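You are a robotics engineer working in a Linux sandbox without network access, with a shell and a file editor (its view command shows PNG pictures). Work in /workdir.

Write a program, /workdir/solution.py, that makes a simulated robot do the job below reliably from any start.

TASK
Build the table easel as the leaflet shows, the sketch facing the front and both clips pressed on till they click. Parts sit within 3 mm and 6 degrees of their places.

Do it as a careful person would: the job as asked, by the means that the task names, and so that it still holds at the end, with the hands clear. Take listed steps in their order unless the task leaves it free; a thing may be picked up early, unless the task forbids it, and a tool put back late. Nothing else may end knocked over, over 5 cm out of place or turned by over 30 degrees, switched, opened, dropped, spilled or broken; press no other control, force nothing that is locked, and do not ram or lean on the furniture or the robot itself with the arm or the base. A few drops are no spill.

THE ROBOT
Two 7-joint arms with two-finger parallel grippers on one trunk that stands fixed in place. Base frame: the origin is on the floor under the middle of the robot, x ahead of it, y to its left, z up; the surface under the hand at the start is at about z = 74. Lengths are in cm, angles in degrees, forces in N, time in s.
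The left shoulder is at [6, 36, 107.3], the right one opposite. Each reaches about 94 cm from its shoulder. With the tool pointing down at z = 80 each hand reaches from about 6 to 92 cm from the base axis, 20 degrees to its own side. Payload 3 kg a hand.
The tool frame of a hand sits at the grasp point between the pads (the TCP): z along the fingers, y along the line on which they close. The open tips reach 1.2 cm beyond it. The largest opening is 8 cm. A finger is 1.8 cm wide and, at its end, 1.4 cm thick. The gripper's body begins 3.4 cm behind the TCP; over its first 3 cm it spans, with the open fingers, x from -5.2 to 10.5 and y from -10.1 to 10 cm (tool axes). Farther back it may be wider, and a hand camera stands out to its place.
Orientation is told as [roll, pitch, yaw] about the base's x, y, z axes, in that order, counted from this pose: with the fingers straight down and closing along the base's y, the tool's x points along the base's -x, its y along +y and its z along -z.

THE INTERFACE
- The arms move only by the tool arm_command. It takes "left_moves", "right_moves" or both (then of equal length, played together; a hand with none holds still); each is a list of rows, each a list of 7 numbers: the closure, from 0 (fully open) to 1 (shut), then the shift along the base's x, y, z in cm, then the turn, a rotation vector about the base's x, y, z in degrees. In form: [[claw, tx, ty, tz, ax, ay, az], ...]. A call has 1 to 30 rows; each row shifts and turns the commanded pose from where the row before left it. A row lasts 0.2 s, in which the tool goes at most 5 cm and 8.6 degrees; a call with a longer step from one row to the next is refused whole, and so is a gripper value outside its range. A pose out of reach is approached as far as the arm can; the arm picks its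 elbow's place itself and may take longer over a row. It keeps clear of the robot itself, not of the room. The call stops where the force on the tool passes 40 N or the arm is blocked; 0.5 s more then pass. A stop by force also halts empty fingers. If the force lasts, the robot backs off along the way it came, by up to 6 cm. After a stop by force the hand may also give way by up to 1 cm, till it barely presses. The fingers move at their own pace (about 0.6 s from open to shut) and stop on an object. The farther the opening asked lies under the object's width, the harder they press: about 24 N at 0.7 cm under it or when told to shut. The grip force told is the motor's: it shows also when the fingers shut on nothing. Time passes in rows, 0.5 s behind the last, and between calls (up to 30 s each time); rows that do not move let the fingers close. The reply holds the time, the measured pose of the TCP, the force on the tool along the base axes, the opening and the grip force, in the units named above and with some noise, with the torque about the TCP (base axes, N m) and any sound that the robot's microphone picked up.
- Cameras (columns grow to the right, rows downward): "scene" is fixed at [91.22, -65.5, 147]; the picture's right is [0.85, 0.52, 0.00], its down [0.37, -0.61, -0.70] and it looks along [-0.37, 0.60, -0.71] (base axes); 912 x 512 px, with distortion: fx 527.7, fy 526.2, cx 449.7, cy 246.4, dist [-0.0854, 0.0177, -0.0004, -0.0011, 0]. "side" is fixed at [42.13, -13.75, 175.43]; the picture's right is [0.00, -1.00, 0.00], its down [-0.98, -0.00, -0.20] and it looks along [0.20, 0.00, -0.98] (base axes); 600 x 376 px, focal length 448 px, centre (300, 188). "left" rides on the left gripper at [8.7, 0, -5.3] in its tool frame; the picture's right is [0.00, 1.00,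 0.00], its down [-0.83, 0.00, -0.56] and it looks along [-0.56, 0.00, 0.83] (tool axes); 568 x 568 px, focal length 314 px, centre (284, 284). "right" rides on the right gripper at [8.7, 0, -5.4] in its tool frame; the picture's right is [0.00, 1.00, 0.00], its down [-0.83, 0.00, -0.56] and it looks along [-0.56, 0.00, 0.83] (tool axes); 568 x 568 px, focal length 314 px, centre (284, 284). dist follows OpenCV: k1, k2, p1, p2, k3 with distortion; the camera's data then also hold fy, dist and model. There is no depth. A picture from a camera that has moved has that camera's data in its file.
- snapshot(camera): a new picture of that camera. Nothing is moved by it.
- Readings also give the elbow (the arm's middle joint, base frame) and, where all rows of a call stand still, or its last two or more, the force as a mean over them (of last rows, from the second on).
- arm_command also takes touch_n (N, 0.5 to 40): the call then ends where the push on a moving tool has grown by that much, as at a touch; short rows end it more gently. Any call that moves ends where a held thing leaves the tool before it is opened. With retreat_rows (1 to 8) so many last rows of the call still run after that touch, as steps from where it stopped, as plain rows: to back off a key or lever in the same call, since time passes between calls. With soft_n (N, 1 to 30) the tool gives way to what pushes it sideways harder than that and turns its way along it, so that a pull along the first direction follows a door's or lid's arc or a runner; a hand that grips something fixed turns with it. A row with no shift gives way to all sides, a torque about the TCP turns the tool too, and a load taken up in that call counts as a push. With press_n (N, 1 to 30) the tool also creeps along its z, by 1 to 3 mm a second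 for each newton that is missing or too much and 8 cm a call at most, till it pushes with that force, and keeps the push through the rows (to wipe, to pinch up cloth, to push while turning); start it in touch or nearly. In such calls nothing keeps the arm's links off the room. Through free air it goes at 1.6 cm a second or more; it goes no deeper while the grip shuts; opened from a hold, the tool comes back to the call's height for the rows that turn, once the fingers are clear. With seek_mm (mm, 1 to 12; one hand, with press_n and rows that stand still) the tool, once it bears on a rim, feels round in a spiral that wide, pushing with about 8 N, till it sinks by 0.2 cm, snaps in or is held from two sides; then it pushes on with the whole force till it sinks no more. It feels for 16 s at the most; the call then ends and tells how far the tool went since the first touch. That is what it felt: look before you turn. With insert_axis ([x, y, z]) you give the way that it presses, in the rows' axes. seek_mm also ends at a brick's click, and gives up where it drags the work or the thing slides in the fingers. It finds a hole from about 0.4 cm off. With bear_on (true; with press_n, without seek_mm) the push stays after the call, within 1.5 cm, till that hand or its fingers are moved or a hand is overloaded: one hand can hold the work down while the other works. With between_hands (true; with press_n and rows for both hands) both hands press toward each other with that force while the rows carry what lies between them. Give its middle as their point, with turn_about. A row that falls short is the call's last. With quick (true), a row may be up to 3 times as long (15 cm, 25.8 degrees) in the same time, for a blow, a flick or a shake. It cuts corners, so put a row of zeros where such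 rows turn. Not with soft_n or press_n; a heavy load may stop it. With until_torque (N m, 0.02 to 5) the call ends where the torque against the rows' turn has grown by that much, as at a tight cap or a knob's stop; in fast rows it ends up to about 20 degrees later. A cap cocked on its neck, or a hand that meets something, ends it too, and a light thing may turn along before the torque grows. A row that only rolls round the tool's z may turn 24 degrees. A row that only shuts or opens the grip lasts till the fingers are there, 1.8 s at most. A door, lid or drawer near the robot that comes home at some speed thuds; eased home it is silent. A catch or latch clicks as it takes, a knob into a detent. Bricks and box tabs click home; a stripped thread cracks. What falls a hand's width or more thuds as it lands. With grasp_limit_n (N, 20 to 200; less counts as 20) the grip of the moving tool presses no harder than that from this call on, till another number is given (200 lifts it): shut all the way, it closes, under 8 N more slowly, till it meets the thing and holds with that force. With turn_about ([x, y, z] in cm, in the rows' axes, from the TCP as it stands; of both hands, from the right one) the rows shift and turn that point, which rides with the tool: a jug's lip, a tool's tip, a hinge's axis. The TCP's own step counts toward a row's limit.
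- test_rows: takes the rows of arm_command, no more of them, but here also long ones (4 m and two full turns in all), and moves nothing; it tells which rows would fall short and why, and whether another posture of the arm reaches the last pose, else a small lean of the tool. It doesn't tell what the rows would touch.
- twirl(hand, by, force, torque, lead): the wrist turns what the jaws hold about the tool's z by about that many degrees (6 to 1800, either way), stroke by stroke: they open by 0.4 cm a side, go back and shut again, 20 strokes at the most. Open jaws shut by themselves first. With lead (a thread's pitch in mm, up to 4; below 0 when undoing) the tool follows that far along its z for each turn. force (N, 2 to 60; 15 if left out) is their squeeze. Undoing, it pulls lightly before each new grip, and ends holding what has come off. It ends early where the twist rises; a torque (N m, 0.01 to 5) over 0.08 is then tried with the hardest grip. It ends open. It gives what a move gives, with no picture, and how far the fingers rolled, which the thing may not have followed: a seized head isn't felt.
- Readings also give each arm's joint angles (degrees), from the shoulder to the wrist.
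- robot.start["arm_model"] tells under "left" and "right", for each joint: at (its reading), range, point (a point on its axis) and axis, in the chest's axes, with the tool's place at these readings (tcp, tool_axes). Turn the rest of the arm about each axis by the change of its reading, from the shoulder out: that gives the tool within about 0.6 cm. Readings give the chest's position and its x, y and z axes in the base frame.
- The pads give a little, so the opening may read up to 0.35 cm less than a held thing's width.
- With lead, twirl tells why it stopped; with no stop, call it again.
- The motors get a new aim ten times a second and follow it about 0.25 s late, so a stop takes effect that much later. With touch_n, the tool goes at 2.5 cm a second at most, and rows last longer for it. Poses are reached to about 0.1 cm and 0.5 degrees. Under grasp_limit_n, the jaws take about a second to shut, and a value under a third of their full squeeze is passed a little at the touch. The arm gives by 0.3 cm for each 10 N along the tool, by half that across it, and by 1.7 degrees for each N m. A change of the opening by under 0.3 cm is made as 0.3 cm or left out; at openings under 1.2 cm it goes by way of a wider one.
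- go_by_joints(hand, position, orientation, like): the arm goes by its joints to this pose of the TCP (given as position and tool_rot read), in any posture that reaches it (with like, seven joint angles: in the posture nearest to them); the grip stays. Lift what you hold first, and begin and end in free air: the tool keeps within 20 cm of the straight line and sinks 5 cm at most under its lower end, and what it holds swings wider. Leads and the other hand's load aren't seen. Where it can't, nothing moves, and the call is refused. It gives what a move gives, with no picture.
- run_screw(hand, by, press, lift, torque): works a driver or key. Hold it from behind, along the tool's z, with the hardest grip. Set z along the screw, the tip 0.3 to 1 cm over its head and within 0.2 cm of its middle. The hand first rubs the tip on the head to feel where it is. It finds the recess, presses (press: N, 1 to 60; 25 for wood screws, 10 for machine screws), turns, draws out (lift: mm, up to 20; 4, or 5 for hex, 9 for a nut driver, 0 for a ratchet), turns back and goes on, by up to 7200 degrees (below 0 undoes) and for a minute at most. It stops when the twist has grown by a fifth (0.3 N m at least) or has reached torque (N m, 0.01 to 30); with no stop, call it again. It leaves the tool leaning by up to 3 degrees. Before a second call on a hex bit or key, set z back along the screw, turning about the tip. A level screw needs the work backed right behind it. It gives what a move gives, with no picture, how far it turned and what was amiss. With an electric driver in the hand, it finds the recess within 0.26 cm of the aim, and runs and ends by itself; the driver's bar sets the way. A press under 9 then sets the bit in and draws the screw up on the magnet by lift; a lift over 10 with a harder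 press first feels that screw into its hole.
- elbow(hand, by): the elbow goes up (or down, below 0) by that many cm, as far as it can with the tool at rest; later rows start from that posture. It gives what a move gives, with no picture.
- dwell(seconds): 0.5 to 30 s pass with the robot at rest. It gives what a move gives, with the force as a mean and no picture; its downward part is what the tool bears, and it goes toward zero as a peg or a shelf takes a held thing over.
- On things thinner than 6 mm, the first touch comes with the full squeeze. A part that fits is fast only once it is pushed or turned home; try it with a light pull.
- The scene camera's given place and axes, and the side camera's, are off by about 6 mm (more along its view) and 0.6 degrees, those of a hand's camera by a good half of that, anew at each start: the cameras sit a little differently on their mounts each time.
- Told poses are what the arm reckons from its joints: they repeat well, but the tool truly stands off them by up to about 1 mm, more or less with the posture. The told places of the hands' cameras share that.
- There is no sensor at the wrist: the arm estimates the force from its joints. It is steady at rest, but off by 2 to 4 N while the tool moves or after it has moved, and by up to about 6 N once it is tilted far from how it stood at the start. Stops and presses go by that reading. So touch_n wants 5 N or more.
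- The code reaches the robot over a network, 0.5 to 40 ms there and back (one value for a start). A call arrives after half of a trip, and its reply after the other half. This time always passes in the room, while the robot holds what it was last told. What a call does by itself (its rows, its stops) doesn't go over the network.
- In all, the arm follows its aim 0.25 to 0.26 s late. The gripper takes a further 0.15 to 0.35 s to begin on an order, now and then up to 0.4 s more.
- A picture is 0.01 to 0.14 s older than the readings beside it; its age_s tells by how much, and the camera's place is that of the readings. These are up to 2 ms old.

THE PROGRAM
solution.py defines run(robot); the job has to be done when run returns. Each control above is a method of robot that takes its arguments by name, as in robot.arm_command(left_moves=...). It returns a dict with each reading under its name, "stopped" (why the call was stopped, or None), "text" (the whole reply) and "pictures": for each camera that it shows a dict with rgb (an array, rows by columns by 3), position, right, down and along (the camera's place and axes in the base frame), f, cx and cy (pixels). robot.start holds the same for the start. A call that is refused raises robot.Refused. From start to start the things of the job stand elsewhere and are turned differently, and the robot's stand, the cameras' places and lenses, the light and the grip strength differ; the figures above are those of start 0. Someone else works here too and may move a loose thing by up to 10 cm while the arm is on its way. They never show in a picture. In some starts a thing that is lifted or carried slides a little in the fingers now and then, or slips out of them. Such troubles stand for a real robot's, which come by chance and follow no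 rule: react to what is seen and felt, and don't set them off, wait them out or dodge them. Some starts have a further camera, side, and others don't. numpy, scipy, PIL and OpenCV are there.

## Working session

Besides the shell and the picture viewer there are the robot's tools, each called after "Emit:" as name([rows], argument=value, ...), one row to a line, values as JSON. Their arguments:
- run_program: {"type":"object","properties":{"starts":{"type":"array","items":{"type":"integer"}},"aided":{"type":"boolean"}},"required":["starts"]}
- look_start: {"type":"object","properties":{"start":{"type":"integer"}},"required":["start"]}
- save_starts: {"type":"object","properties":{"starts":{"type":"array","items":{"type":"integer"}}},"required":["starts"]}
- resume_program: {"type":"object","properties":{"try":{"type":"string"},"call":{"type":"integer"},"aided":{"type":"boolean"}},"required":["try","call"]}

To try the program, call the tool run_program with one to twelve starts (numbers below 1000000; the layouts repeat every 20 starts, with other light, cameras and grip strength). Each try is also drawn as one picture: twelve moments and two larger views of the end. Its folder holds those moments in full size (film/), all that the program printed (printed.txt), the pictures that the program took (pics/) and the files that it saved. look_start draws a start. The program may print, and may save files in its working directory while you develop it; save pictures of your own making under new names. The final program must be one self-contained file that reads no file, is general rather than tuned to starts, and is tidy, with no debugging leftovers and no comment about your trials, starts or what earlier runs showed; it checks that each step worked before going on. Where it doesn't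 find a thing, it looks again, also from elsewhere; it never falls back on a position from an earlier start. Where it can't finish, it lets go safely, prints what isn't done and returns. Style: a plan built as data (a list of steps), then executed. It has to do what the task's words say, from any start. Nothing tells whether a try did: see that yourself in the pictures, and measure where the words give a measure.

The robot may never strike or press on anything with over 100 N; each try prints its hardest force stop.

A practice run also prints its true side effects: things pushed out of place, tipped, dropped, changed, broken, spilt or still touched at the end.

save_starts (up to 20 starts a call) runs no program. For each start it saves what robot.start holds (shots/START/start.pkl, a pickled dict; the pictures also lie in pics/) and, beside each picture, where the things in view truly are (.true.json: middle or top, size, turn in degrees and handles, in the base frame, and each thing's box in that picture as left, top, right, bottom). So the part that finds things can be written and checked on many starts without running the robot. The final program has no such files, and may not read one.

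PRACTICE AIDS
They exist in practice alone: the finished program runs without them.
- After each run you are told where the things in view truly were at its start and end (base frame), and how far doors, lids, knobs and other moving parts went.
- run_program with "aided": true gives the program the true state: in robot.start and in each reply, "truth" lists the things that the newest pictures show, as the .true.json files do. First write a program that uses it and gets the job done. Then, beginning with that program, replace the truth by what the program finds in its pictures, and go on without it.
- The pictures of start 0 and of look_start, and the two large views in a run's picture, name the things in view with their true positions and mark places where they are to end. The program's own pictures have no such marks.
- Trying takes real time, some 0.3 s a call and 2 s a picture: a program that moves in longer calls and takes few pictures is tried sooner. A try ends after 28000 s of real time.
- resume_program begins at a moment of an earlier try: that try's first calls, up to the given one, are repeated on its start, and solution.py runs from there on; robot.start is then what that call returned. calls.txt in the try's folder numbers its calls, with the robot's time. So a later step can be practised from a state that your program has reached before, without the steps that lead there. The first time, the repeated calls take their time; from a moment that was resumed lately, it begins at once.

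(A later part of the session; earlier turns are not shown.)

```bash
cd /workdir; cat src/i_bench.py
```

```text
# ---------------------------------------------------------------------------- the bench

KIT = {BASE: 1, RACK: 1, HOLDER: 1, SIDE: 2, BOARD: 1, CLIP: 2, LEDGE: 1, RAIL: 2, CUP: 1}
# Camera places for the left hand, with pitch and yaw; the right hand's are their mirror images.
LOOKOUTS = [((40, 26, 119), 24, 0), ((60, 24, 119), 24, 0), ((62, 16, 115), 10, 0), ((56, 32, 115), 12, -85),
            ((54, 14, 115), 15, 65)]
MORE_LOOKOUTS = [((34, 18, 116), 34, -35), ((64, 20, 115), 18, -22), ((48, 42, 117), 22, -45)]
# Qualities of a fit. The highest is asked of a fallen part, which may be propped up and still look nearly flat.
CONFIRMED, CERTAIN, BEYOND_DOUBT = 0.5, 0.62, 0.78
ABOUT_TURN = pose(axes=turn(Z, 180))


class Bench:
    """The table, what is known of the things on it, and the two hands that look at them."""

    def __init__(self, robot):
        readings = dict(robot.start)
        self.hands = [Hand(robot, name, readings) for name in ("left", "right")]
        self.hands[0].partner, self.hands[1].partner = reversed(self.hands)
        self.things, self.seated, self.pressed_on = [], {}, set()
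        self.last_places, self.last_built = {}, []
        self.backdrop, self.bounds, self.bare = np.zeros((0, 3)), Bounds(0, np.inf, np.inf), np.zeros((0, 2))

    def all_of(self, kind):
        return [thing for thing in self.things if thing.kind is kind]

    @property
    def base(self):
        if not self.all_of(BASE):
            raise Trouble("the base is not to be seen")
        return self.all_of(BASE)[0]

    def held(self, hand):
        return next((thing for thing in self.things if thing.hand is hand), None)

    # ---- moving about

    def room(self, *without):
        clouds = [apply(t.pose, t.kind.outline) for t in self.things if t not in without]
        return Room(np.vstack([self.backdrop, *clouds]), self.bounds)

    def outlines(self, steps):
        """Points on the parts of these steps as they will stand in the easel, and a little above."""
        return [apply(self.base.pose @ step.seat, step.kind.outline) + lift * Z for step in steps for lift in (0, 1)]

    def with_arm(self, room, hand):
        return room.plus(arm_points(hand.chain, hand.posture, hand.tool, hand.gap))

    def travel(self, hand, goal):
        thing = self.held(hand)
        room = self.with_arm(self.room(thing), hand.partner)
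        gap = hand.gap if thing else max(hand.gap, WIDEST * (1 - hand.closure))
        load = thing and (thing.kind.solid, thing.frame)
        route = next(filter(hand.can_follow, room.routes(hand, goal, gap, load)), None)
        if route is None:
            raise Trouble(f"there is no clear way for the {hand.name} hand")
        hand.move(*route, settle=1)
        if difference(hand.tool, goal)[0] > 1:
            raise Trouble(f"the {hand.name} hand fell short")

    def park(self, hand, insist=True):
        """Takes a hand out to its side, and the other one first if that is in its way."""
        goal = pose((36, 56 * hand.outward, 113), TOOL_DOWN)
        try:
            if difference(hand.tool, goal)[0] > 3:
                self.travel(hand, goal)
        except Trouble:
            if not insist:
                raise
            self.park(hand.partner, insist=False)
            self.travel(hand, goal)

    # ---- looking

    def survey(self):
        """Looks the table over from above, adjusts the cameras and finds everything."""
        for hand in self.hands:
            hand.move(shifted(hand.tool, Z * (113 - hand.tool[2, 3])))
        views = self.look_round(LOOKOUTS)
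        for hand in self.hands:
            hand.table_shade = table_shade([view for view in views if view.hand is hand])
        self.take_stock(views, self.hands)
        self.calibrate(views)
        if self.missing():
            self.search(views, self.take_stock(views, self.hands), self.hands)
            self.calibrate(views)
        self.sort_out()

    def calibrate(self, views):
        """Adjusts the cameras and all that was found to each other, and charts the rest of the table."""
        unknowns = {thing: at_rest(thing, 0.15, 1) for thing in self.things}
        unknowns.update({hand: mount_error(hand, 0.2, 0.2) for hand in self.hands})
        unknowns.update({view: Unknown(np.eye(4), 0.04, 0.05) for view in views})
        Fit(views, unknowns, self.things).refine(((6, 2.5), (4, 1.5), (4, 1.2))).commit()
        self.backdrop, self.bounds, self.bare = Chart(views, self.things).backdrop()

    def review(self, place=None, doubted=None):
        """Looks the table over again, closely at one place, and brings what is known of it up to date."""
        views = self.look_at(place) if place is not None else []
        for hand in self.hands:
            self.park(hand)
        views += self.look_round(LOOKOUTS)
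        if doubted in self.things:
            self.reconsider(doubted, views)
        self.take_stock(views)
        if self.all_of(BASE) and not self.measure_easel(views, roughly=True):
            self.last_built = [(step.kind, step.seat) for step in PLAN if step.name in self.seated]
            self.forget(self.base, *self.seated.values())
            self.take_stock(views)
        safe = self.pinned(views)
        for thing in sorted(self.things, key=lambda thing: list(KIT).index(thing.kind)):
            if thing.hand is None and thing not in safe:
                share, count = self.confirmation(thing, views)
                if share < 0.6 and count > 20:
                    note("doubt", thing.kind.name, share, count)
                    self.reconsider(thing, views)
        self.search(views, self.take_stock(views))
        self.sort_out()
        for step in PLAN:  # dev
            if step.name in self.seated:  # dev
                thing, seat = self.seated[step.name], self.base.pose @ step.seat  # dev
                note("  seated", step.name, to_twist(inverse(seat) @ thing.pose @ nearest_twin(step.kind, thing.pose, seat)) * (1, 1, 1, 57.3, 57.3, 57.3))
        if not any(map(self.held, self.hands)):
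            self.bare = Chart(views, self.things).backdrop()[2]

    def confirmation(self, thing, views):
        return Fit(views, {thing: at_rest(thing, 0.05, 0.5)}, self.things).refine().support()[thing]

    def pinned(self, views):
        """The parts that can't have left the easel, as a part that went on after them is seen in its seat."""
        built = [step for step in PLAN if step.name in self.seated and step.kind is not CUP]
        for last in reversed(built):
            if np.greater(self.confirmation(self.seated[last.name], views), (0.7, 40)).all():
                return [self.seated[step.name] for step in built if step.number < last.number]
        return []

    def reconsider(self, thing, views):
        """Keeps a thing's pose, unless another one explains the pictures clearly better or none does.

        Little can be seen of a part that is built in, so it takes more to believe that it has left its seat.
        """
        present = Fit(views, {thing: at_rest(thing, 0.05, 0.5)}, self.things).refine().quality(thing)
        self.things.remove(thing)
        quality, fit = self.find(thing.kind, views, [thing.pose])
        note("reconsider", thing.kind.name, present, quality)
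        margin, least, gone = (0.25, CERTAIN, 0.2) if thing in self.seated.values() else (0.12, CONFIRMED, 0.3)
        if quality > max(present + margin, least):
            thing.frame = fit.commit().things[0].frame
            note("moved", thing.middle(), thing.pose[2, :3])
        elif present < gone:
            return self.forget(thing)
        self.things.append(thing)

    def forget(self, *things):
        self.last_places.update({thing.kind: thing.middle() for thing in things})
        self.things = [thing for thing in self.things if thing not in things]
        self.seated = {name: thing for name, thing in self.seated.items() if thing not in things}

    def sort_out(self):
        """Works out which parts are in their seats. Of a clip, only its click tells."""
        self.seated = {}
        for step in PLAN if self.all_of(BASE) else ():
            for thing in self.all_of(step.kind):
                there = thing.hand is None and apart(step.kind, thing.pose, self.seat(step)) < 1.5
                if there and (step.name in self.pressed_on if step.press else self.sits(thing, step)):
                    self.seated[step.name] = thing

    def undone(self):
        return [step for step in PLAN if step.name not in {*self.seated, *self.pressed_on}]

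    def sits(self, thing, step):
        """Whether a part is right down in its seat. It may lean there, as the rails will set a side upright."""
        seat = self.seat(step)
        miss = inverse(seat) @ thing.pose @ nearest_twin(step.kind, thing.pose, seat)
        feet = apply(miss, np.outer(step.notches, X)) - np.outer(step.notches, X)
        return (np.abs(feet + 0.15 * Z) < (0.3, 0.5, 0.35)).all() and difference(miss, np.eye(4))[1] < 5.5

    def look_round(self, lookouts):
        views, free = [], [hand for hand in self.hands if not self.held(hand)]
        for (x, y, z), pitch, yaw in lookouts:
            for hand in free:
                hand.move(hand.tool_for_camera((x, y * hand.outward, z), pitch, yaw * hand.outward))
            views += [hand.look() for hand in free]
        return views

    def look_at(self, place):
        """Close pictures of one place, from as many sides as a free hand can get to."""
        views = []
        for hand in sorted(self.hands, key=lambda hand: -hand.outward * place[1]):
            if not self.held(hand) and len(views) < 2:
                self.park(hand.partner)
                for pitch, yaw in ((30, 0), (5, -70), (0, 0), (5, 70)):
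                    along = (turn(Z, yaw) @ turn(Y, pitch) @ TOOL_DOWN @ hand.mount[:3, :3])[:, 2]
                    camera = (*place[:2], TABLE + 2) - 36 * along
                    with contextlib.suppress(Trouble):
                        self.travel(hand, hand.tool_for_camera(camera, pitch, yaw))
                        views.append(hand.look())
                self.park(hand)
        return views

    def missing(self):
        return [kind for kind, count in KIT.items() for _ in range(count - len(self.all_of(kind)))]

    def search(self, views, hints, hands=()):
        """Takes more pictures while something is missing: from elsewhere, and of what looked most like it."""
        for close, enough in ((True, CERTAIN), (False, CERTAIN), (True, CONFIRMED)):
            if self.missing() and (hints or not close):
                for hand in self.hands:
                    self.park(hand)
                views += sum(map(self.look_at, hints[:2]), []) if close else self.look_round(MORE_LOOKOUTS)
                hints = self.take_stock(views, hands, enough)

    def take_stock(self, views, hands=(), enough=CERTAIN):
        """Looks in these pictures for all that is missing; gives the places where something is in doubt.

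        A base that is found again brings along what was built on it.
        """
        hints = []
        for kind in (kind for kind in self.missing() if kind in self.missing()):
            quality, fit = self.find(kind, views, hands=hands if kind is BASE else ())
            if quality > (enough if kind in PINCHES else CONFIRMED):
                self.things += fit.commit().things[:None if kind is BASE else 1]
                note("found", kind.name, quality, self.things[-1].middle(), self.things[-1].pose[2, :3])
            elif fit:
                hints.append(fit.things[0].middle())
        return hints

    def find(self, kind, views, former=(), hands=()):
        """The quality and the fit of the best pose for one more thing of this kind."""
        load = [(rider, seat) for rider, seat in STORED.get(kind, ()) if rider is not RAIL and not self.seated]
        load += self.last_built if kind is BASE else []
        best, so_far, enough = (0.0, None), [], CONFIRMED
        for guesses, askew in self.guesses(kind, views, former):
            quality, fit = recognise(kind, guesses + so_far * askew, views, self.things, load, hands, askew)
            if quality > best[0] + 0.04 * askew:
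                best, so_far = (quality, fit), [fit.result(fit.things[0])]
                enough = CONFIRMED if kind not in PINCHES else CERTAIN if so_far[0][2, 2] > 0.99 else BEYOND_DOUBT
            note("seeking", kind.name, len(guesses), askew, best[0])
            if best[0] > enough:
                break
        return best

    def guesses(self, kind, views, former):
        """Lists of poses to try, and whether askew: the part's usual places, the table, on and against things."""
        seats = [stand.pose @ seat for stand in self.things for stored, seat in STORED.get(stand.kind, ())
                 if stored is kind]
        seats += [seat @ ABOUT_TURN for seat in seats if len(kind.twins) == 1]
        seats += [self.base.pose @ step.seat for step in PLAN if step.kind is kind and self.all_of(BASE)]
        seats = [seat for seat in seats if not crowded(Thing(kind, seat), self.all_of(kind), 0.3)]
        yield [*former, *seats], False
        chart, ways = Chart(views, self.things), resting(kind)
        lying = chart.guesses(kind, ways[1:], [TABLE], 6) if kind in PINCHES else []
        yield chart.guesses(kind, ways[:1], [TABLE], 8) + lying, False
        if kind in PINCHES:
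            yield [*former, *seats], True
            place = apply(former[0], kind.solid.middle) if former else self.last_places.get(kind)
            yield [] if place is None else chart.tumbled(kind, place, 4), True
            yield chart.guesses(kind, ways, [TABLE + 1.1, TABLE + 2.0], 8), True

    def relocate(self, thing, view, freedom=at_rest, wary=False):
        """Corrects a part's pose from a close picture; tells whether it is still there.

        Few edges show in a hand's shadow. Unless wary, these will do if they lie just where they were expected.
        """
        fit = Fit([view], {thing: freedom(thing, 0.5, 3)}, self.things)
        share, count = fit.search(pixels_for(1.5, thing, [view])).refine().support(wary)[thing]
        note("relocate", thing.kind.name, fit.colouring(thing), share, count, fit.twists()[:3], np.degrees(fit.twists()[3:]))
        share *= count / (count + 4)
        there = share > (0.55 if wary else 0.42) and fit.colouring(thing) > 0.3
        there |= share > 0.22 and not wary and apart(thing.kind, fit.result(thing), thing.pose) < 0.35
        if there:
            fit.commit()
        return there

    def refit(self, thing, views, slight, *large):
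        """Adjusts a part's pose slightly, or by much if that explains the pictures clearly better.

        Gives the share of its edges that the pictures then confirm.
        """
        best = Fit(views, {thing: slight}, self.things).refine()
        share, count = best.support(inner=0.3)[thing]
        for unknown in large:
            fit = Fit(views, {thing: unknown}, self.things).search(36).refine()
            support = fit.support(inner=0.3)[thing]
            if support[0] > share + 0.04 + 2 / (count + 1) and unknown.plausible():
                note("refit", thing.kind.name, share, support, fit.twists()[:3], np.degrees(fit.twists()[3:]))
                best, (share, count) = fit, support
            if share > 0.82:
                break
        best.commit()
        return share

    def measure_easel(self, views, held=None, roughly=False):
        """Corrects the poses of the base, the parts on it and a part in a hand; tells whether the easel is there.

        All pictures but the first may be a little out, as the two arms don't reckon quite alike.
        """
        base, riders = self.base, dict.fromkeys(self.seated.values(), self.base)
        if roughly:
            Fit(views, {base: at_rest(base, 0.5, 1.6)}, self.things, riders).search(20).commit()
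        unknowns = {self.seated[step.name]: in_seat(self.seated[step.name], base.pose @ step.seat)
                    for step in PLAN if step.name in self.seated}
        unknowns.update({view: Unknown(view.hand.mount, 0.08, 0.12) for view in views[1:]})
        unknowns.update({base: at_rest(base, 0.12, 0.4)} | ({held: in_fingers(held, 0.1, 1)} if held else {}))
        fit = Fit(views, unknowns, self.things, riders).refine(((9, 3.5), (5, 2), (4, 1.2)))
        support = fit.support(wary=False)
        note("measure", *(f"{t.kind.name[:2]} {support[t][0]:.2f}/{support[t][1]}" for t in support),
             *(unknowns[v].twist[:3] for v in views[1:2]))
        shares, counts = np.transpose([support[thing] for thing in support if thing is not held])
        fit.commit()
        return shares @ counts > CONFIRMED * counts.sum()

    def bearings(self, step):
        """The points at which a part touches others in its seat: as planned, and as those parts truly stand."""
        points, planned, actual = apply(self.base.pose @ step.seat, step.kind.outline), [], []
        earlier = itertools.takewhile(lambda other: other is not step, PLAN)
        bearers = [(self.base.pose @ done.seat, self.seated[done.name]) for done in earlier if done.name in self.seated]
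        for place, bearer in [(self.base.pose, self.base), *bearers]:
            planned.append(points[bearer.kind.solid.distance(apply(inverse(place), points)) < 0.3])
            stands = bearer.pose @ nearest_twin(bearer.kind, bearer.pose, place)
            actual.append(apply(stands @ inverse(place), planned[-1]))
        return np.vstack(planned), np.vstack(actual)

    def seat(self, step):
        """Where a part has to go: its place in the plan, moved as the parts that bear it are."""
        planned, actual = self.bearings(step)
        if not len(planned):
            return self.base.pose @ step.seat
        spin = Rotation.align_vectors(actual - actual.mean(0), planned - planned.mean(0))[0].as_matrix()
        return pose(actual.mean(0), spin) @ pose(-planned.mean(0)) @ self.base.pose @ step.seat

    def spots(self, thing, way):
        """Sites on the bare table, the most open ones first, at which a part could be set down this way up."""
        before = itertools.takewhile(lambda step: step.kind is not thing.kind, self.undone())
        room, bare, solid = self.room(thing).plus(*self.outlines(before)), cKDTree(self.bare), thing.kind.solid
        tall = cKDTree(room.points[room.points[:, 2] > TABLE + 3, :2])
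        middles = sorted(self.bare[::23], key=lambda at: 0.15 * np.linalg.norm(at - (55, 0))
                         - min(tall.query(at)[0], 18) - 1.5 * min(room.inland(at), 10))
        extent = np.vstack([block(*zip(solid.low - 1.5, solid.high + 1.5)), thing.kind.skin[::9]])
        chosen, spots = [], []
        for middle in middles:
            if len(spots) < 200 and all(np.linalg.norm(middle - other) > 6 for other in chosen):
                frames = [pose((*middle, TABLE), turn(Z, yaw)) @ way for yaw in np.arange(0, 360, 22.5)]
                frames = [frame for frame in frames if bare.query(apply(frame, extent)[:, :2])[0].max() < CELL
                          and room.clearance(solid, shifted(frame, Z)) > 0.99]
                chosen += [middle] * bool(frames)
                spots += frames
        return [Site(thing.kind, spot, room, depth=0.5) for spot in spots]
```

```bash
cd /workdir; cat src/j_work.py | head -260
```

```text
# ---------------------------------------------------------------------------- handling the parts

# Offsets along the easel's x and y that are tried in turn when a part bears on a rim, in steps of its play there.
NUDGES = np.array([(0, 0), (0, 0), (0.8, 0.8), (-0.8, -0.8), (0.8, -0.8), (-0.8, 0.8), (0, 0), (1.6, 0), (0, 1.6),
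                   (-1.6, 0), (0, -1.6), (1.6, 1.6), (-1.6, -1.6), (1.6, -1.6), (-1.6, 1.6), (2.7, 2.7), (-2.7, -2.7)])
# How much higher one notch of a bar is held while the other one enters.
TILT = 0.7


class Builder(Bench):
    """Carries out the steps of the plan."""

    def __init__(self, robot):
        super().__init__(robot)
        self.in_work, self.dead_ends, self.found_free = None, 0, {}

    def next_step(self):
        """Of two like parts, the one for the farther seat comes first, so that none is carried over the other."""
        peers = [step for step in self.undone() if step.number == self.undone()[0].number]
        parts = self.loose_parts(peers[0].kind)
        if not (parts and self.all_of(BASE)):
            return peers[0]
        return max(peers, key=lambda step: np.linalg.norm(self.seat(step)[:3, 3] - parts[0].middle()))

    def loose_parts(self, kind):
        return [thing for thing in self.all_of(kind) if thing not in self.seated.values()]

    def advance(self, step):
        """Makes the next move of a step: brings its part to the seat, to the other hand or to the table."""
        self.in_work = next((thing for thing in self.things if thing.hand), None)
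        self.dead_ends += 1
        thing, source, move = self.choose(step)
        self.in_work, self.dead_ends = thing, 0
        note("way", step.name, move.action, move.hand.name, move.grip.tool[:3, 3], move.grip.width, lean(move.site.tool(move.grip)),
             move.site.frame[:3, 3], move.onward and move.onward.tool[:3, 3])
        try:
            self.carry_out(move, thing, source, step)
        except Trouble:
            thing.setbacks.append(move._replace(site=None))
            raise

    def carry_out(self, move, thing, source, step):
        self.park(move.hand.partner)
        if move.action == "drag":
            return self.drag(move.hand, thing, move.grip, source, move.site)
        if move.action == "hoist":
            return self.hoist(move.hand, thing, move.grip, move.site)
        if thing.hand is None:
            self.take(move.hand, thing, move.grip, source)
        if move.action == "hand over":
            self.hand_over(thing, move)
        elif move.action == "set down":
            self.set_down(thing, move)
        else:
            self.put_in(thing, move, step)

    def choose(self, step):
        """The part to use for a step, where it comes from, and its next move."""
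        held, blockers = [thing for thing in self.things if thing.hand], self.lying_on(step)
        if held and (held[0].kind is not step.kind or blockers):
            return held[0], None, self.move_aside(held[0])
        strays = [thing for thing in blockers if thing.kind is not step.kind]
        for thing in () if held else itertools.chain(strays, self.soon_shut_in(step)):
            source = self.source_of(thing)
            found = self.into_the_open(thing, source)
            for _, move in found or (dragged(self.hands, source, self.bare) if thing in strays else ()):
                return thing, source, move
        parts = held or [thing for thing in blockers if thing not in strays] or self.loose_parts(step.kind)
        if not parts:
            raise Trouble(f"the {step.kind.name} is not to be seen")
        for found in itertools.chain(self.toward_seat(step, parts), self.making_room(parts)):
            return found
        raise Trouble(f"no grip leads from where the {step.kind.name} is to its seat")

    def toward_seat(self, step, parts):
        """The moves by which one of these parts can get nearer to a step's seat, the most direct first."""
        seat, out, cases = self.seat(step), self.base.pose[:3, :3] @ step.out, []
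        for thing in parts:
            source, depth = self.source_of(thing), step.rims[0].height + 0.5
            seats = [Site(step.kind, seat @ twin, source.room, out, depth) for twin in step.kind.twins]
            cases.append((thing, source, self.plans(thing, source, seats)))
        for results in zip(*(plans for _, _, plans in cases)):
            found = [(cost + np.linalg.norm(thing.middle() - seat[:3, 3]) / 12, thing, source, move)
                     for (thing, source, _), moves in zip(cases, results) for cost, move in moves]
            if found:
                yield min(found, key=lambda entry: entry[0])[1:]

    def making_room(self, parts):
        """The moves that take away a small loose part by which one of these is hemmed in."""
        for part, kind in itertools.product(parts, (LEDGE, RAIL, CUP, CLIP)):
            for thing in () if part.hand else self.loose_parts(kind):
                gap = part.kind.solid.distance(apply(inverse(part.pose) @ thing.pose, kind.outline)).min()
                if thing is not part and gap < 3:
                    source = self.source_of(thing)
                    yield from ((thing, source, move) for _, move in self.into_the_open(thing, source))

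    def source_of(self, thing):
        if thing.hand:
            return InHand(thing, self.room(thing))
        return Site(thing.kind, thing.pose, self.room(thing), taking=True, setbacks=thing.setbacks)

    def lying_on(self, step):
        """The loose parts that are in the way of a step's part, in its seat or just over it."""
        places = [inverse(shifted(self.seat(step), height * Z)) for height in (0, 1.5, 3)]
        return [thing for kind in PINCHES for thing in self.loose_parts(kind) if not thing.hand and any(
            step.kind.solid.distance(apply(place @ thing.pose, kind.outline)).min() < -0.1 for place in places)]

    def soon_shut_in(self, step):
        """The parts of later steps that the growing easel will put out of the hands' way."""
        for thing in self.things:
            later = [other for other in self.undone() if other.kind is thing.kind is not step.kind]
            unmoved = np.linalg.norm(thing.middle() - self.found_free.get(thing, 0)) < 1
            if later and thing in self.loose_parts(thing.kind) and not unmoved and len(thing.setbacks) < 3:
                before = self.undone()[:self.undone().index(later[0])]
                used = [part for other in before for part in self.loose_parts(other.kind)]
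                then = self.room(thing, *used).plus(*self.outlines(before))
                if shortlist(self.hands, Site(thing.kind, thing.pose, then, taking=True), 1):
                    self.found_free[thing] = thing.middle()
                else:
                    yield thing

    def plans(self, thing, source, seats):
        """The first moves of ever more roundabout ways from a source to a seat."""
        hands, steady, spots_for = self.hands, thing.kind not in (SIDE, BOARD), functools.partial(self.spots, thing)
        if not thing.hand or failures(thing.setbacks, thing.hand, thing.grip) < 2:
            yield direct(hands, source, seats)
        if steady:
            yield by_way_of(hands, source, seats, np.eye(4), spots_for)
        yield from_hand_to_hand(hands, source, seats)
        yield from_hand_to_hand(hands, source, seats, and_back=True)
        for way in ways_up(thing.kind, 0) if steady else [np.eye(4)]:
            yield by_way_of(hands, source, seats, way, spots_for)
        if thing.hand:
            yield direct(hands, source, seats)
        yield self.into_the_open(thing, source)
        if not thing.hand:
            yield hoisted(hands, source) or dragged(hands, source, self.bare)
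            weak = Site(thing.kind, thing.pose, source.room, taking=True, hold=WEDGED)
            yield from_hand_to_hand(hands, weak, seats) or from_hand_to_hand(hands, weak, seats, and_back=True)

    def into_the_open(self, thing, source):
        """The move that brings a part to a free spot on the table, as nearly upright as its grip allows."""
        for ways in ([np.eye(4)], ways_up(thing.kind, 0), ways_up(thing.kind, -1)):
            found = [entry for way in ways for each in tipped(thing.kind, way)
                     for entry in setting_down(self.hands, source, each, functools.partial(self.spots, thing))]
            if found:
                return [min(found, key=lambda entry: entry[0])]
        return []

    def move_aside(self, thing):
        found = self.into_the_open(thing, self.source_of(thing))
        if not found:
            raise Trouble(f"there is no place to set the {thing.kind.name} down")
        return found[0][1]

    def finish(self):
        """Sets down what is still held and takes the hands clear."""
        for thing in [thing for thing in self.things if thing.hand]:
            hand = thing.hand
            with contextlib.suppress(Trouble):
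                self.set_down(thing, self.move_aside(thing))
            if thing.hand:
                with contextlib.suppress(Trouble):
                    hand.move(shifted(hand.tool, (TABLE - hand.tool[2, 3]) * Z), pace=0.5, touch_n=6)
                hand.open_to(thing.grip.width + 1.5)
                self.forget(thing)
                hand.move(hand.tool @ pose(-8 * Z), pace=1, touch_n=15)
        for hand in self.hands:
            with contextlib.suppress(Trouble):
                self.travel(hand, pose((44, 27 * hand.outward, 114), TOOL_DOWN))

    def recover(self, trouble):
        """Gets the hands free after a trouble and finds out how things stand."""
        thing, place = self.in_work, self.in_work and self.in_work.middle()
        for hand in self.hands:
            hand.stay(2)
            if self.held(hand) and not self.holds(hand):
                self.forget(self.held(hand))
                hand.move(shifted(hand.tool, 4 * Z), pace=1, touch_n=15)
        if not (thing in self.things and thing.hand):
            return self.review(place, thing)
        self.inspect_hold(thing)
        if isinstance(trouble, Mislaid) or len(thing.setbacks) % 2 == 0:
            self.review()

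    def post_watcher(self, thing, place, tool):
        """Brings the free hand to where it will see what the holding hand can't: how the part sits along the pads.

        Gives the hands that can watch the part when it is at this place and the holding hand at this pose.
        """
        hand, watcher = thing.hand, thing.hand.partner
        way = divided([hand.tool, tool], 4, 20)
        postures = hand.chain.solve(way, [hand.posture] * len(way), margin=2.0)[0]
        swept = [arm_points(hand.chain, posture, on_way, hand.gap) for posture, on_way in zip(postures, way)]
        room = self.with_arm(self.room(), hand).plus(*swept)
        hiders = [(other.kind.solid, other.pose) for other in self.things if other is not thing]
        hiders += [(GRIPPER, tool), (fingers(round(hand.gap, 1)), tool)]
        for lookout in lookouts(watcher, room, hiders, apply(place, thing.kind.outline[::5]), tool[:3, 0]):
            with contextlib.suppress(Trouble):
                self.travel(watcher, lookout)
                watcher.open_to(WIDEST)
                note("watcher", apply(inverse(place), (lookout @ watcher.mount)[:3, 3]), lean(lookout))
                return [hand, watcher]
        return [hand]

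    # ---- taking and letting go

    def holds(self, hand):
        return abs(hand.gap - self.held(hand).grip.width) < min(0.45, 0.7 * self.held(hand).grip.width)

    def check_hold(self, hand):
        if not self.holds(hand):
            raise Trouble("the part has slipped out")

    def come_up(self, hand, thing, grip, site, freedom=at_rest):
        """Brings a hand before a part and measures the part from there; gives that pose and the one at the part."""
        approach = inverse(site.tool(grip)) @ site.empty_way(grip)[1][-1]
        hand.closure = 1 - site.gap(grip) / WIDEST
        self.travel(hand, site.tool(grip) @ approach)
        there = self.relocate(thing, hand.look(), freedom, wary=len(thing.setbacks) < 2)
        if not there or apart(thing.kind, thing.pose, site.frame) > 0.6:
            raise Trouble("the part is not where it was")
        goal = thing.pose @ grip.closing
        hand.move(goal @ approach, goal @ pose((0, 0, -3.5)), pace=3)
        return goal @ approach, goal

    def grasp(self, hand, thing, grip, site, freedom=at_rest):
        before, goal = self.come_up(hand, thing, grip, site, freedom)
        if not hand.move(goal, pace=0.5, touch_n=8, settle=1) and self.relocate(thing, hand.look(), freedom):
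            hand.move(thing.pose @ grip.closing, settle=1)
            if grip.rock != FIRM:
                hand.open_to(grip.width + 0.1)
            hand.open_to(0)
            note("gripped", hand.gap, hand.readings[hand.name + "_grip_force"], hand.force)
            if abs(hand.gap - grip.width) < (0.45 if grip.rock == WEDGED else 0.3):
                thing.frame, thing.hand, thing.grip = inverse(grip.tool), hand, grip
                return
            hand.open_to(site.gap(grip))
        hand.move(before, pace=1.5)
        raise Trouble("the fingers did not get round the part")

    def drag(self, hand, thing, press, source, site):
        """Slides a part over the table under the fingertips."""
        before, goal = self.come_up(hand, thing, press, source)
        hand.move(goal, pace=1)
        if hand.move(shifted(goal, -1.5 * Z), pace=0.15, touch_n=5):
            end = site.tool(press)
            hand.move(shifted(end, Z * (hand.tool - end)[2, 3]), pace=0.3, press_n=7, insert_axis=[0.0, 0.0, -1.0])
            thing.frame = settled(thing.kind, site.frame)
        hand.aim = hand.tool
        lifted = shifted(hand.tool, 0.5 * Z)
        hand.move(lifted, lifted @ inverse(goal) @ before, pace=1.5, settle=1)
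        if not self.relocate(thing, hand.look(), wary=True):
            raise Trouble("the part did not follow the fingers")

    def take(self, hand, thing, grip, site):
        self.grasp(hand, thing, grip, site)
        shift = hand.tool[:3, 3] - site.tool(grip)[:3, 3]
```

```bash
cd /workdir; cat src/j_work.py | tail -n +261; cat src/k_plan.py
```

```text
        lifts = [pose(tool[:3, 3] + shift, hand.tool[:3, :3]) for tool in site.loaded_way(grip)[1]]
        hand.move(lifts[0], pace=0.6)
        hand.move(*lifts[1:], pace=3)

    def hoist(self, hand, thing, grip, site):
        """Lifts the board by an ear. It swings down about it, as far as the friction of the pads allows."""
        self.take(hand, thing, grip, site)
        ear, tilt = (0, 0, 15.3), np.degrees(np.arctan2(-thing.pose[2, 1], thing.pose[2, 2]))
        thing.frame = thing.frame @ pose(ear, turn(X, tilt - np.clip(tilt, -33, 33))) @ inverse(pose(ear))
        thing.grip = grip._replace(tool=inverse(thing.frame))
        self.inspect_hold(thing)

    def inspect_hold(self, thing):
        self.measure_hold(thing, [hand.look() for hand in self.post_watcher(thing, thing.pose, thing.hand.tool)])

    def measure_hold(self, thing, views):
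        self.check_hold(thing.hand)
        down = -thing.hand.tool[2, :3] * (1, 0, 1)
        starts = [np.r_[slide * down, 0, np.radians(tip), 0] for slide, tip in (
            (0, 0), (1.1, 0), (2.2, 0), (3.3, 0), (0, 12), (0, -12), (0, 24), (0, -24))]
        return self.refit(thing, views, in_fingers(thing, 0.05, 0.5), *(in_fingers(thing, 0.5, 5, at) for at in starts))

    def let_go(self, hand, grip, site):
        back = inverse(site.tool(grip)) @ site.empty_way(grip)[1][-1]
        start = hand.aim
        hand.open_to(site.gap(grip))
        hand.move(start @ pose((0, 0, -2.5)), pace=0.8)
        hand.move(start @ back, pace=3, settle=1)

    def set_down(self, thing, move):
        hand, grip, site = move.hand, move.grip, move.site
        self.travel(hand, site.loaded_way(grip)[1][-1])
        self.measure_hold(thing, [hand.look()])
        goal = site.frame @ inverse(thing.frame)
        hand.move(shifted(goal, 1.2 * Z), pace=2)
        hand.move(shifted(goal, -0.2 * Z), pace=0.15, touch_n=6, settle=1)
        thing.hand, thing.frame = None, settled(thing.kind, site.frame)
        self.let_go(hand, grip, site)
        if not self.relocate(thing, hand.look()):
            raise Trouble("the part did not stay where it was set down")

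    def hand_over(self, thing, move):
        giver, taker, grip, site = move.hand, move.hand.partner, move.grip, move.site
        self.travel(giver, site.tool(grip))
        self.measure_hold(thing, [giver.look()])
        thing.pass_to(None)
        try:
            meeting = Site(thing.kind, thing.pose, self.with_arm(site.room.eased(), giver), taking=True)
            if meeting.cost(taker, move.onward, loaded=False) == np.inf:
                raise Trouble("the hands have no room to meet")
            self.grasp(taker, thing, move.onward, meeting, loose)
        except Trouble:
            thing.pass_to(giver)
            raise
        self.let_go(giver, grip, site)
        self.park(giver)

    # ---- putting in

    def put_in(self, thing, move, step):
        hand = thing.hand
        fitting = Fitting(self, thing, step, move)
        fitting.line_up()
        try:
            fitting.feed()
        except Trouble:
            if not (step.press and hand.clicked):
                if self.holds(hand):
                    fitting.draw_out()
                raise
        if step.press:
            self.pressed_on.add(step.name)
            with contextlib.suppress(Trouble):
                fitting.centre(next(other for other in PLAN if other.kind is BOARD))
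        thing.pass_to(None)
        self.let_go(hand, fitting.grip, fitting.site)
        self.check_seat(thing, step, [watcher.look() for watcher in fitting.watchers])

    def check_seat(self, thing, step, views):
        """Makes sure that a part has stayed in its seat after the fingers have left it."""
        self.measure_easel(views)
        seat = self.seat(step)
        support = self.refit(thing, views, in_seat(thing, seat), loose(thing, 0.4, 3))
        note("released", support, to_twist(inverse(seat) @ thing.pose @ nearest_twin(step.kind, thing.pose, seat)) * (1, 1, 1, 57.3, 57.3, 57.3))
        if support < 0.55 or not self.sits(thing, step):
            raise Trouble("the part is not in its seat")
        self.seated[step.name] = thing


class Fitting:
    """One part on its way into its seat, watched by the hand that holds it and, from the side, by the other."""

    def __init__(self, builder, thing, step, move):
        self.builder, self.thing, self.hand, self.step = builder, thing, thing.hand, step
        self.grip, self.site = move.grip, move.site
        self.twin = nearest_twin(step.kind, builder.seat(step), move.site.frame)
        self.watchers = [self.hand]
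        self.seat = self.spread = None
        self.backs = np.zeros(len(step.notches))

    def measure(self, roughly=False):
        builder, views = self.builder, [watcher.look() for watcher in self.watchers]
        if not builder.measure_easel(views, roughly=roughly):
            raise Mislaid("the easel is not where it was")
        builder.measure_hold(self.thing, views)
        builder.measure_easel(views, self.thing)
        self.seat = builder.seat(self.step)
        planned, actual = builder.bearings(self.step)
        along = apply(inverse(builder.base.pose @ self.step.seat), planned)[:, 0]
        self.spread = np.polyfit(along, apply(inverse(self.seat), actual)[:, 0] - along, 1)[0]
        note("at", self.heights(), self.miss(), 12 * self.spread)

    def miss(self):
        part = self.thing.pose @ inverse(self.twin)
        return np.array([apply(inverse(self.seat) @ part, (x, 0, 0))[:2] - (x * (1 + self.spread), 0) for x in self.step.notches])

    def heights(self, tool=None):
        """How far the part's notches, or its foot, stand above their places."""
        part = (self.hand.tool if tool is None else tool) @ self.thing.frame @ inverse(self.twin)
        feet = np.outer(self.step.notches, X)
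        return (apply(part, feet) - apply(self.seat, feet)) @ self.site.out

    def tool_for(self, heights, backs=(0.0,), right=0.0):
        """The tool's pose with the part's notches at these heights and this far back, and the whole to the right."""
        axes = turn(Y, np.degrees(heights[0] - heights[-1]) / 12) @ turn(Z, np.degrees(backs[-1] - backs[0]) / 12)
        shift = np.mean(heights) * self.site.out + self.seat[:3, :2] @ (right, np.mean(backs))
        return shifted(self.seat @ self.step.entry @ pose(axes=axes), shift) @ self.twin @ inverse(self.thing.frame)

    def way_in(self):
        """The poses from the seat outward, planned anew. If that fails by a hair, the plan made before will do."""
        room = self.builder.room(self.thing).eased()
        site = Site(self.step.kind, self.seat @ self.twin, room, self.site.out, self.site.depth)
        grips_now = InHand(self.thing, room).grips
        grip = next((grip for grip in grips_now if site.cost(self.hand, grip) < np.inf), None)
        if grip:
            self.grip, self.site = grip, site
        elif np.greater(difference(site.tool(grips_now[0]), self.site.tool(self.grip)), (0.4, 3)).any():
            raise Trouble("there is no room for the hand at the seat")
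        return self.site.loaded_way(self.grip)[1]

    def line_up(self):
        """Brings the part to just over its seat."""
        builder, hand = self.builder, self.hand
        self.seat = builder.seat(self.step)
        above = [shifted(self.way_in()[-1], height * Z) for height in (3, 1.5, 0)]
        builder.travel(hand, above[hand.chain.solve(above, margin=3.0)[1].argmax()])
        self.measure(roughly=True)
        with contextlib.suppress(Trouble):
            self.way_in()
        at_rim = shifted(self.seat, self.step.rims[-1].height * self.site.out)
        self.watchers = builder.post_watcher(self.thing, at_rim, self.site.tool(self.grip))
        self.measure(roughly=True)
        way = self.way_in()
        hand.move(way[-1], pace=1.5)
        if hand.move(*reversed(way), pace=0.5, touch_n=10, settle=1):
            hand.move(way[-1], pace=0.5, touch_n=20)
            raise Mislaid("something is in the way")

    def feed(self):
        """Takes the part past the rims of its seat one by one, and then home."""
        step, tries = self.step, Counter()
        self.hand.clicked = False
        while not (step.press and self.hand.clicked):
            self.measure()
            ahead = [rim for rim in step.rims for height in self.heights() if height > rim.height - 0.15]
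            if tries[0] and self.heights().max() < 0.15 and not step.press:
                break
            if tries[len(ahead)] == (len(NUDGES) if ahead else 4):
                raise Trouble("the part does not go in")
            if ahead:
                self.pass_rim(ahead[0], NUDGES[tries[len(ahead)]] * ahead[0].play)
            else:
                self.push_home()
            tries[len(ahead)] += 1

    def pass_rim(self, rim, nudge):
        """Lowers the part a little way past a rim. A bar is tilted, so as to enter one notch at a time.

        A part that bears on the rim pushes things aside, so it is lifted off and measured again first.
        """
        hand, notches = self.hand, np.array(self.step.notches)
        outside = self.heights() > rim.height - 0.15
        first = np.where(outside, self.heights(self.seat @ self.twin @ self.thing.grip.tool), np.inf).argmin()
        self.backs[first] = nudge[1]
        floor = max([other.height + 0.3 for other in self.step.rims if other.height < rim.height], default=0)
        roof = min([other.height - 0.3 for other in self.step.rims if other.height > rim.height], default=np.inf)

        def tool_at(over):
            height = rim.height + over
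            heights = np.where(outside, min(height + TILT, roof), np.clip(height - TILT, floor, rim.height - 0.3))
            heights[first] = height
            return self.tool_for(heights, self.backs + rim.aside, notches[first] * self.spread + nudge[0])

        note("rim", rim.height, first, nudge)
        if self.heights()[first] < rim.height + 0.25:
            hand.move(tool_at(0.55), pace=0.3, touch_n=15, settle=1)
            self.measure()
        for over in (0.5, 0.2, -0.35):
            touched = hand.creep(tool_at(over))
            if touched:
                break
        note("down", over, touched, self.heights(), self.miss(), hand.force)

    def push_home(self):
        """Takes the part right down. A rail or the ledge brings the sides upright on the way."""
        hand, level = self.hand, np.ones(len(self.step.notches))
        sway = -self.off_centre(self.step) * (len(level) > 1)
        if not hand.creep(self.tool_for(0.25 * level, right=sway)):
            hand.creep(self.tool_for(-0.25 * level, right=sway), touch_n=9)
        note("home", 0, self.heights(), self.miss(), hand.force, sway)
        for force in self.step.press:
            if not hand.clicked and self.heights().max() < 0.28:
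                hand.stay(12, press_n=force, insert_axis=[float(v) for v in -self.site.out])
                note("pressed", force, hand.clicked, self.heights(), self.miss(), hand.force)
        if self.step.press and not hand.clicked:
            hand.move(self.tool_for((self.step.rims[-1].height + 0.6) * level), pace=0.3)

    def off_centre(self, step):
        """How far a step's part, or else its seat, stands to the right of its place in the plan."""
        there = self.builder.seated[step.name].pose if step.name in self.builder.seated else self.seat
        return (inverse(self.builder.base.pose @ step.seat) @ there)[0, 3]

    def centre(self, step):
        """Pressing can push the board aside: slides it back to the middle by the clip that is now fast on it."""
        self.hand.stay(2)
        self.hand.aim = self.hand.tool
        for _ in range(5):
            self.measure()
            note("centre", self.off_centre(step), self.off_centre(self.step))
            if abs(self.off_centre(step)) < 0.05:
                return
            self.hand.creep(shifted(self.hand.tool, -1.4 * self.off_centre(step) * self.seat[:3, 0]))

    def draw_out(self):
        """Takes the part out of its seat again, held level so that it lifts nothing with it."""
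        level = np.ones(len(self.step.notches))
        for height in (self.heights().max(), self.step.rims[0].height + 1.5):
            self.hand.move(self.tool_for(height * level), pace=0.2, touch_n=15)


# ---------------------------------------------------------------------------- the plan

# number: that of the leaflet's step; seat: the part's pose in the base's frame; notches: where along its length
# it bears; out: the way in which it comes out of its seat; entry: how it is held off its seat while it goes in;
# press: the forces that are tried in turn till it clicks.
Step = namedtuple("Step", "number name kind seat rims notches out entry press", defaults=[(0,), Z, np.eye(4), ()])
# A height over the seat at which the part can catch, its play there along x and y, and how far back it is held.
Rim = namedtuple("Rim", "height play aside", defaults=[0.0])

LEAN = turn(X, -18.6)
BOARD_SEAT = pose((-2.5, -2.66, 5.4), LEAN) @ pose((0, -0.3, 0))
SOCKET_RIMS = [Rim(1.2, (0.06, 0.06))]
# A rail first catches the loose sides' prongs in its notches, and only then drops into theirs.
RAIL_RIMS = [Rim(2.8, (0.06, 0), aside=0.25), Rim(1.4, (0.05, 0.05))]
CLIP_RIMS = [Rim(1.48, (0.03, 0.07)), Rim(0.5, (0.13, 0))]
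PLAN = [
    Step(2, "left side", SIDE, pose((-8.5, 0, 0.8)), SOCKET_RIMS),
    Step(2, "right side", SIDE, pose((3.5, 0, 0.8)), SOCKET_RIMS),
    Step(3, "low rail", RAIL, pose((-2.5, 4.8, 2.6)), RAIL_RIMS, (-6, 6)),
    Step(4, "top rail", RAIL, pose((-2.5, 2.2, 13.0)), RAIL_RIMS, (-6, 6)),
    Step(5, "ledge", LEDGE, pose((-2.5, -3.95, 3.8)), [Rim(0.6, (0.08, 0.08))], (-6, 6)),
    Step(6, "board", BOARD, BOARD_SEAT, [Rim(0.7, (0, 0.1))], entry=pose((0, -0.04, 0), turn(X, 0.7))),
    Step(7, "left clip", CLIP, BOARD_SEAT @ pose((-5.5, 0, 13.52)), CLIP_RIMS, out=LEAN @ Z, press=(18, 30)),
    Step(7, "right clip", CLIP, BOARD_SEAT @ pose((5.5, 0, 13.52)), CLIP_RIMS, out=LEAN @ Z, press=(18, 30)),
    Step(8, "cup", CUP, pose((9.2, 3.0, 0.8)), SOCKET_RIMS),
]
MOST_MOVES, MOST_DEAD_ENDS = 14, 4


def note(*a):
    pass


def run(robot):
    builder, moves = Builder(robot), Counter()

    def attempt(work, *arguments):
        try:
            work(*arguments)
        except Trouble as trouble:
            print(f"Looking again, because {trouble}.")
            note("TROUBLE", trouble)
            with contextlib.suppress(Trouble):
                builder.recover(trouble)

    attempt(builder.survey)
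    while builder.undone() and moves[builder.undone()[0].name] < MOST_MOVES and builder.dead_ends < MOST_DEAD_ENDS:
        moves[builder.undone()[0].name] += 1
        attempt(builder.advance, builder.next_step())
        if not builder.undone():
            attempt(builder.review)
    builder.finish()
    left = ", ".join(step.name for step in builder.undone())
    print(f"Not done: {left}." if left else "The easel is built.")
```

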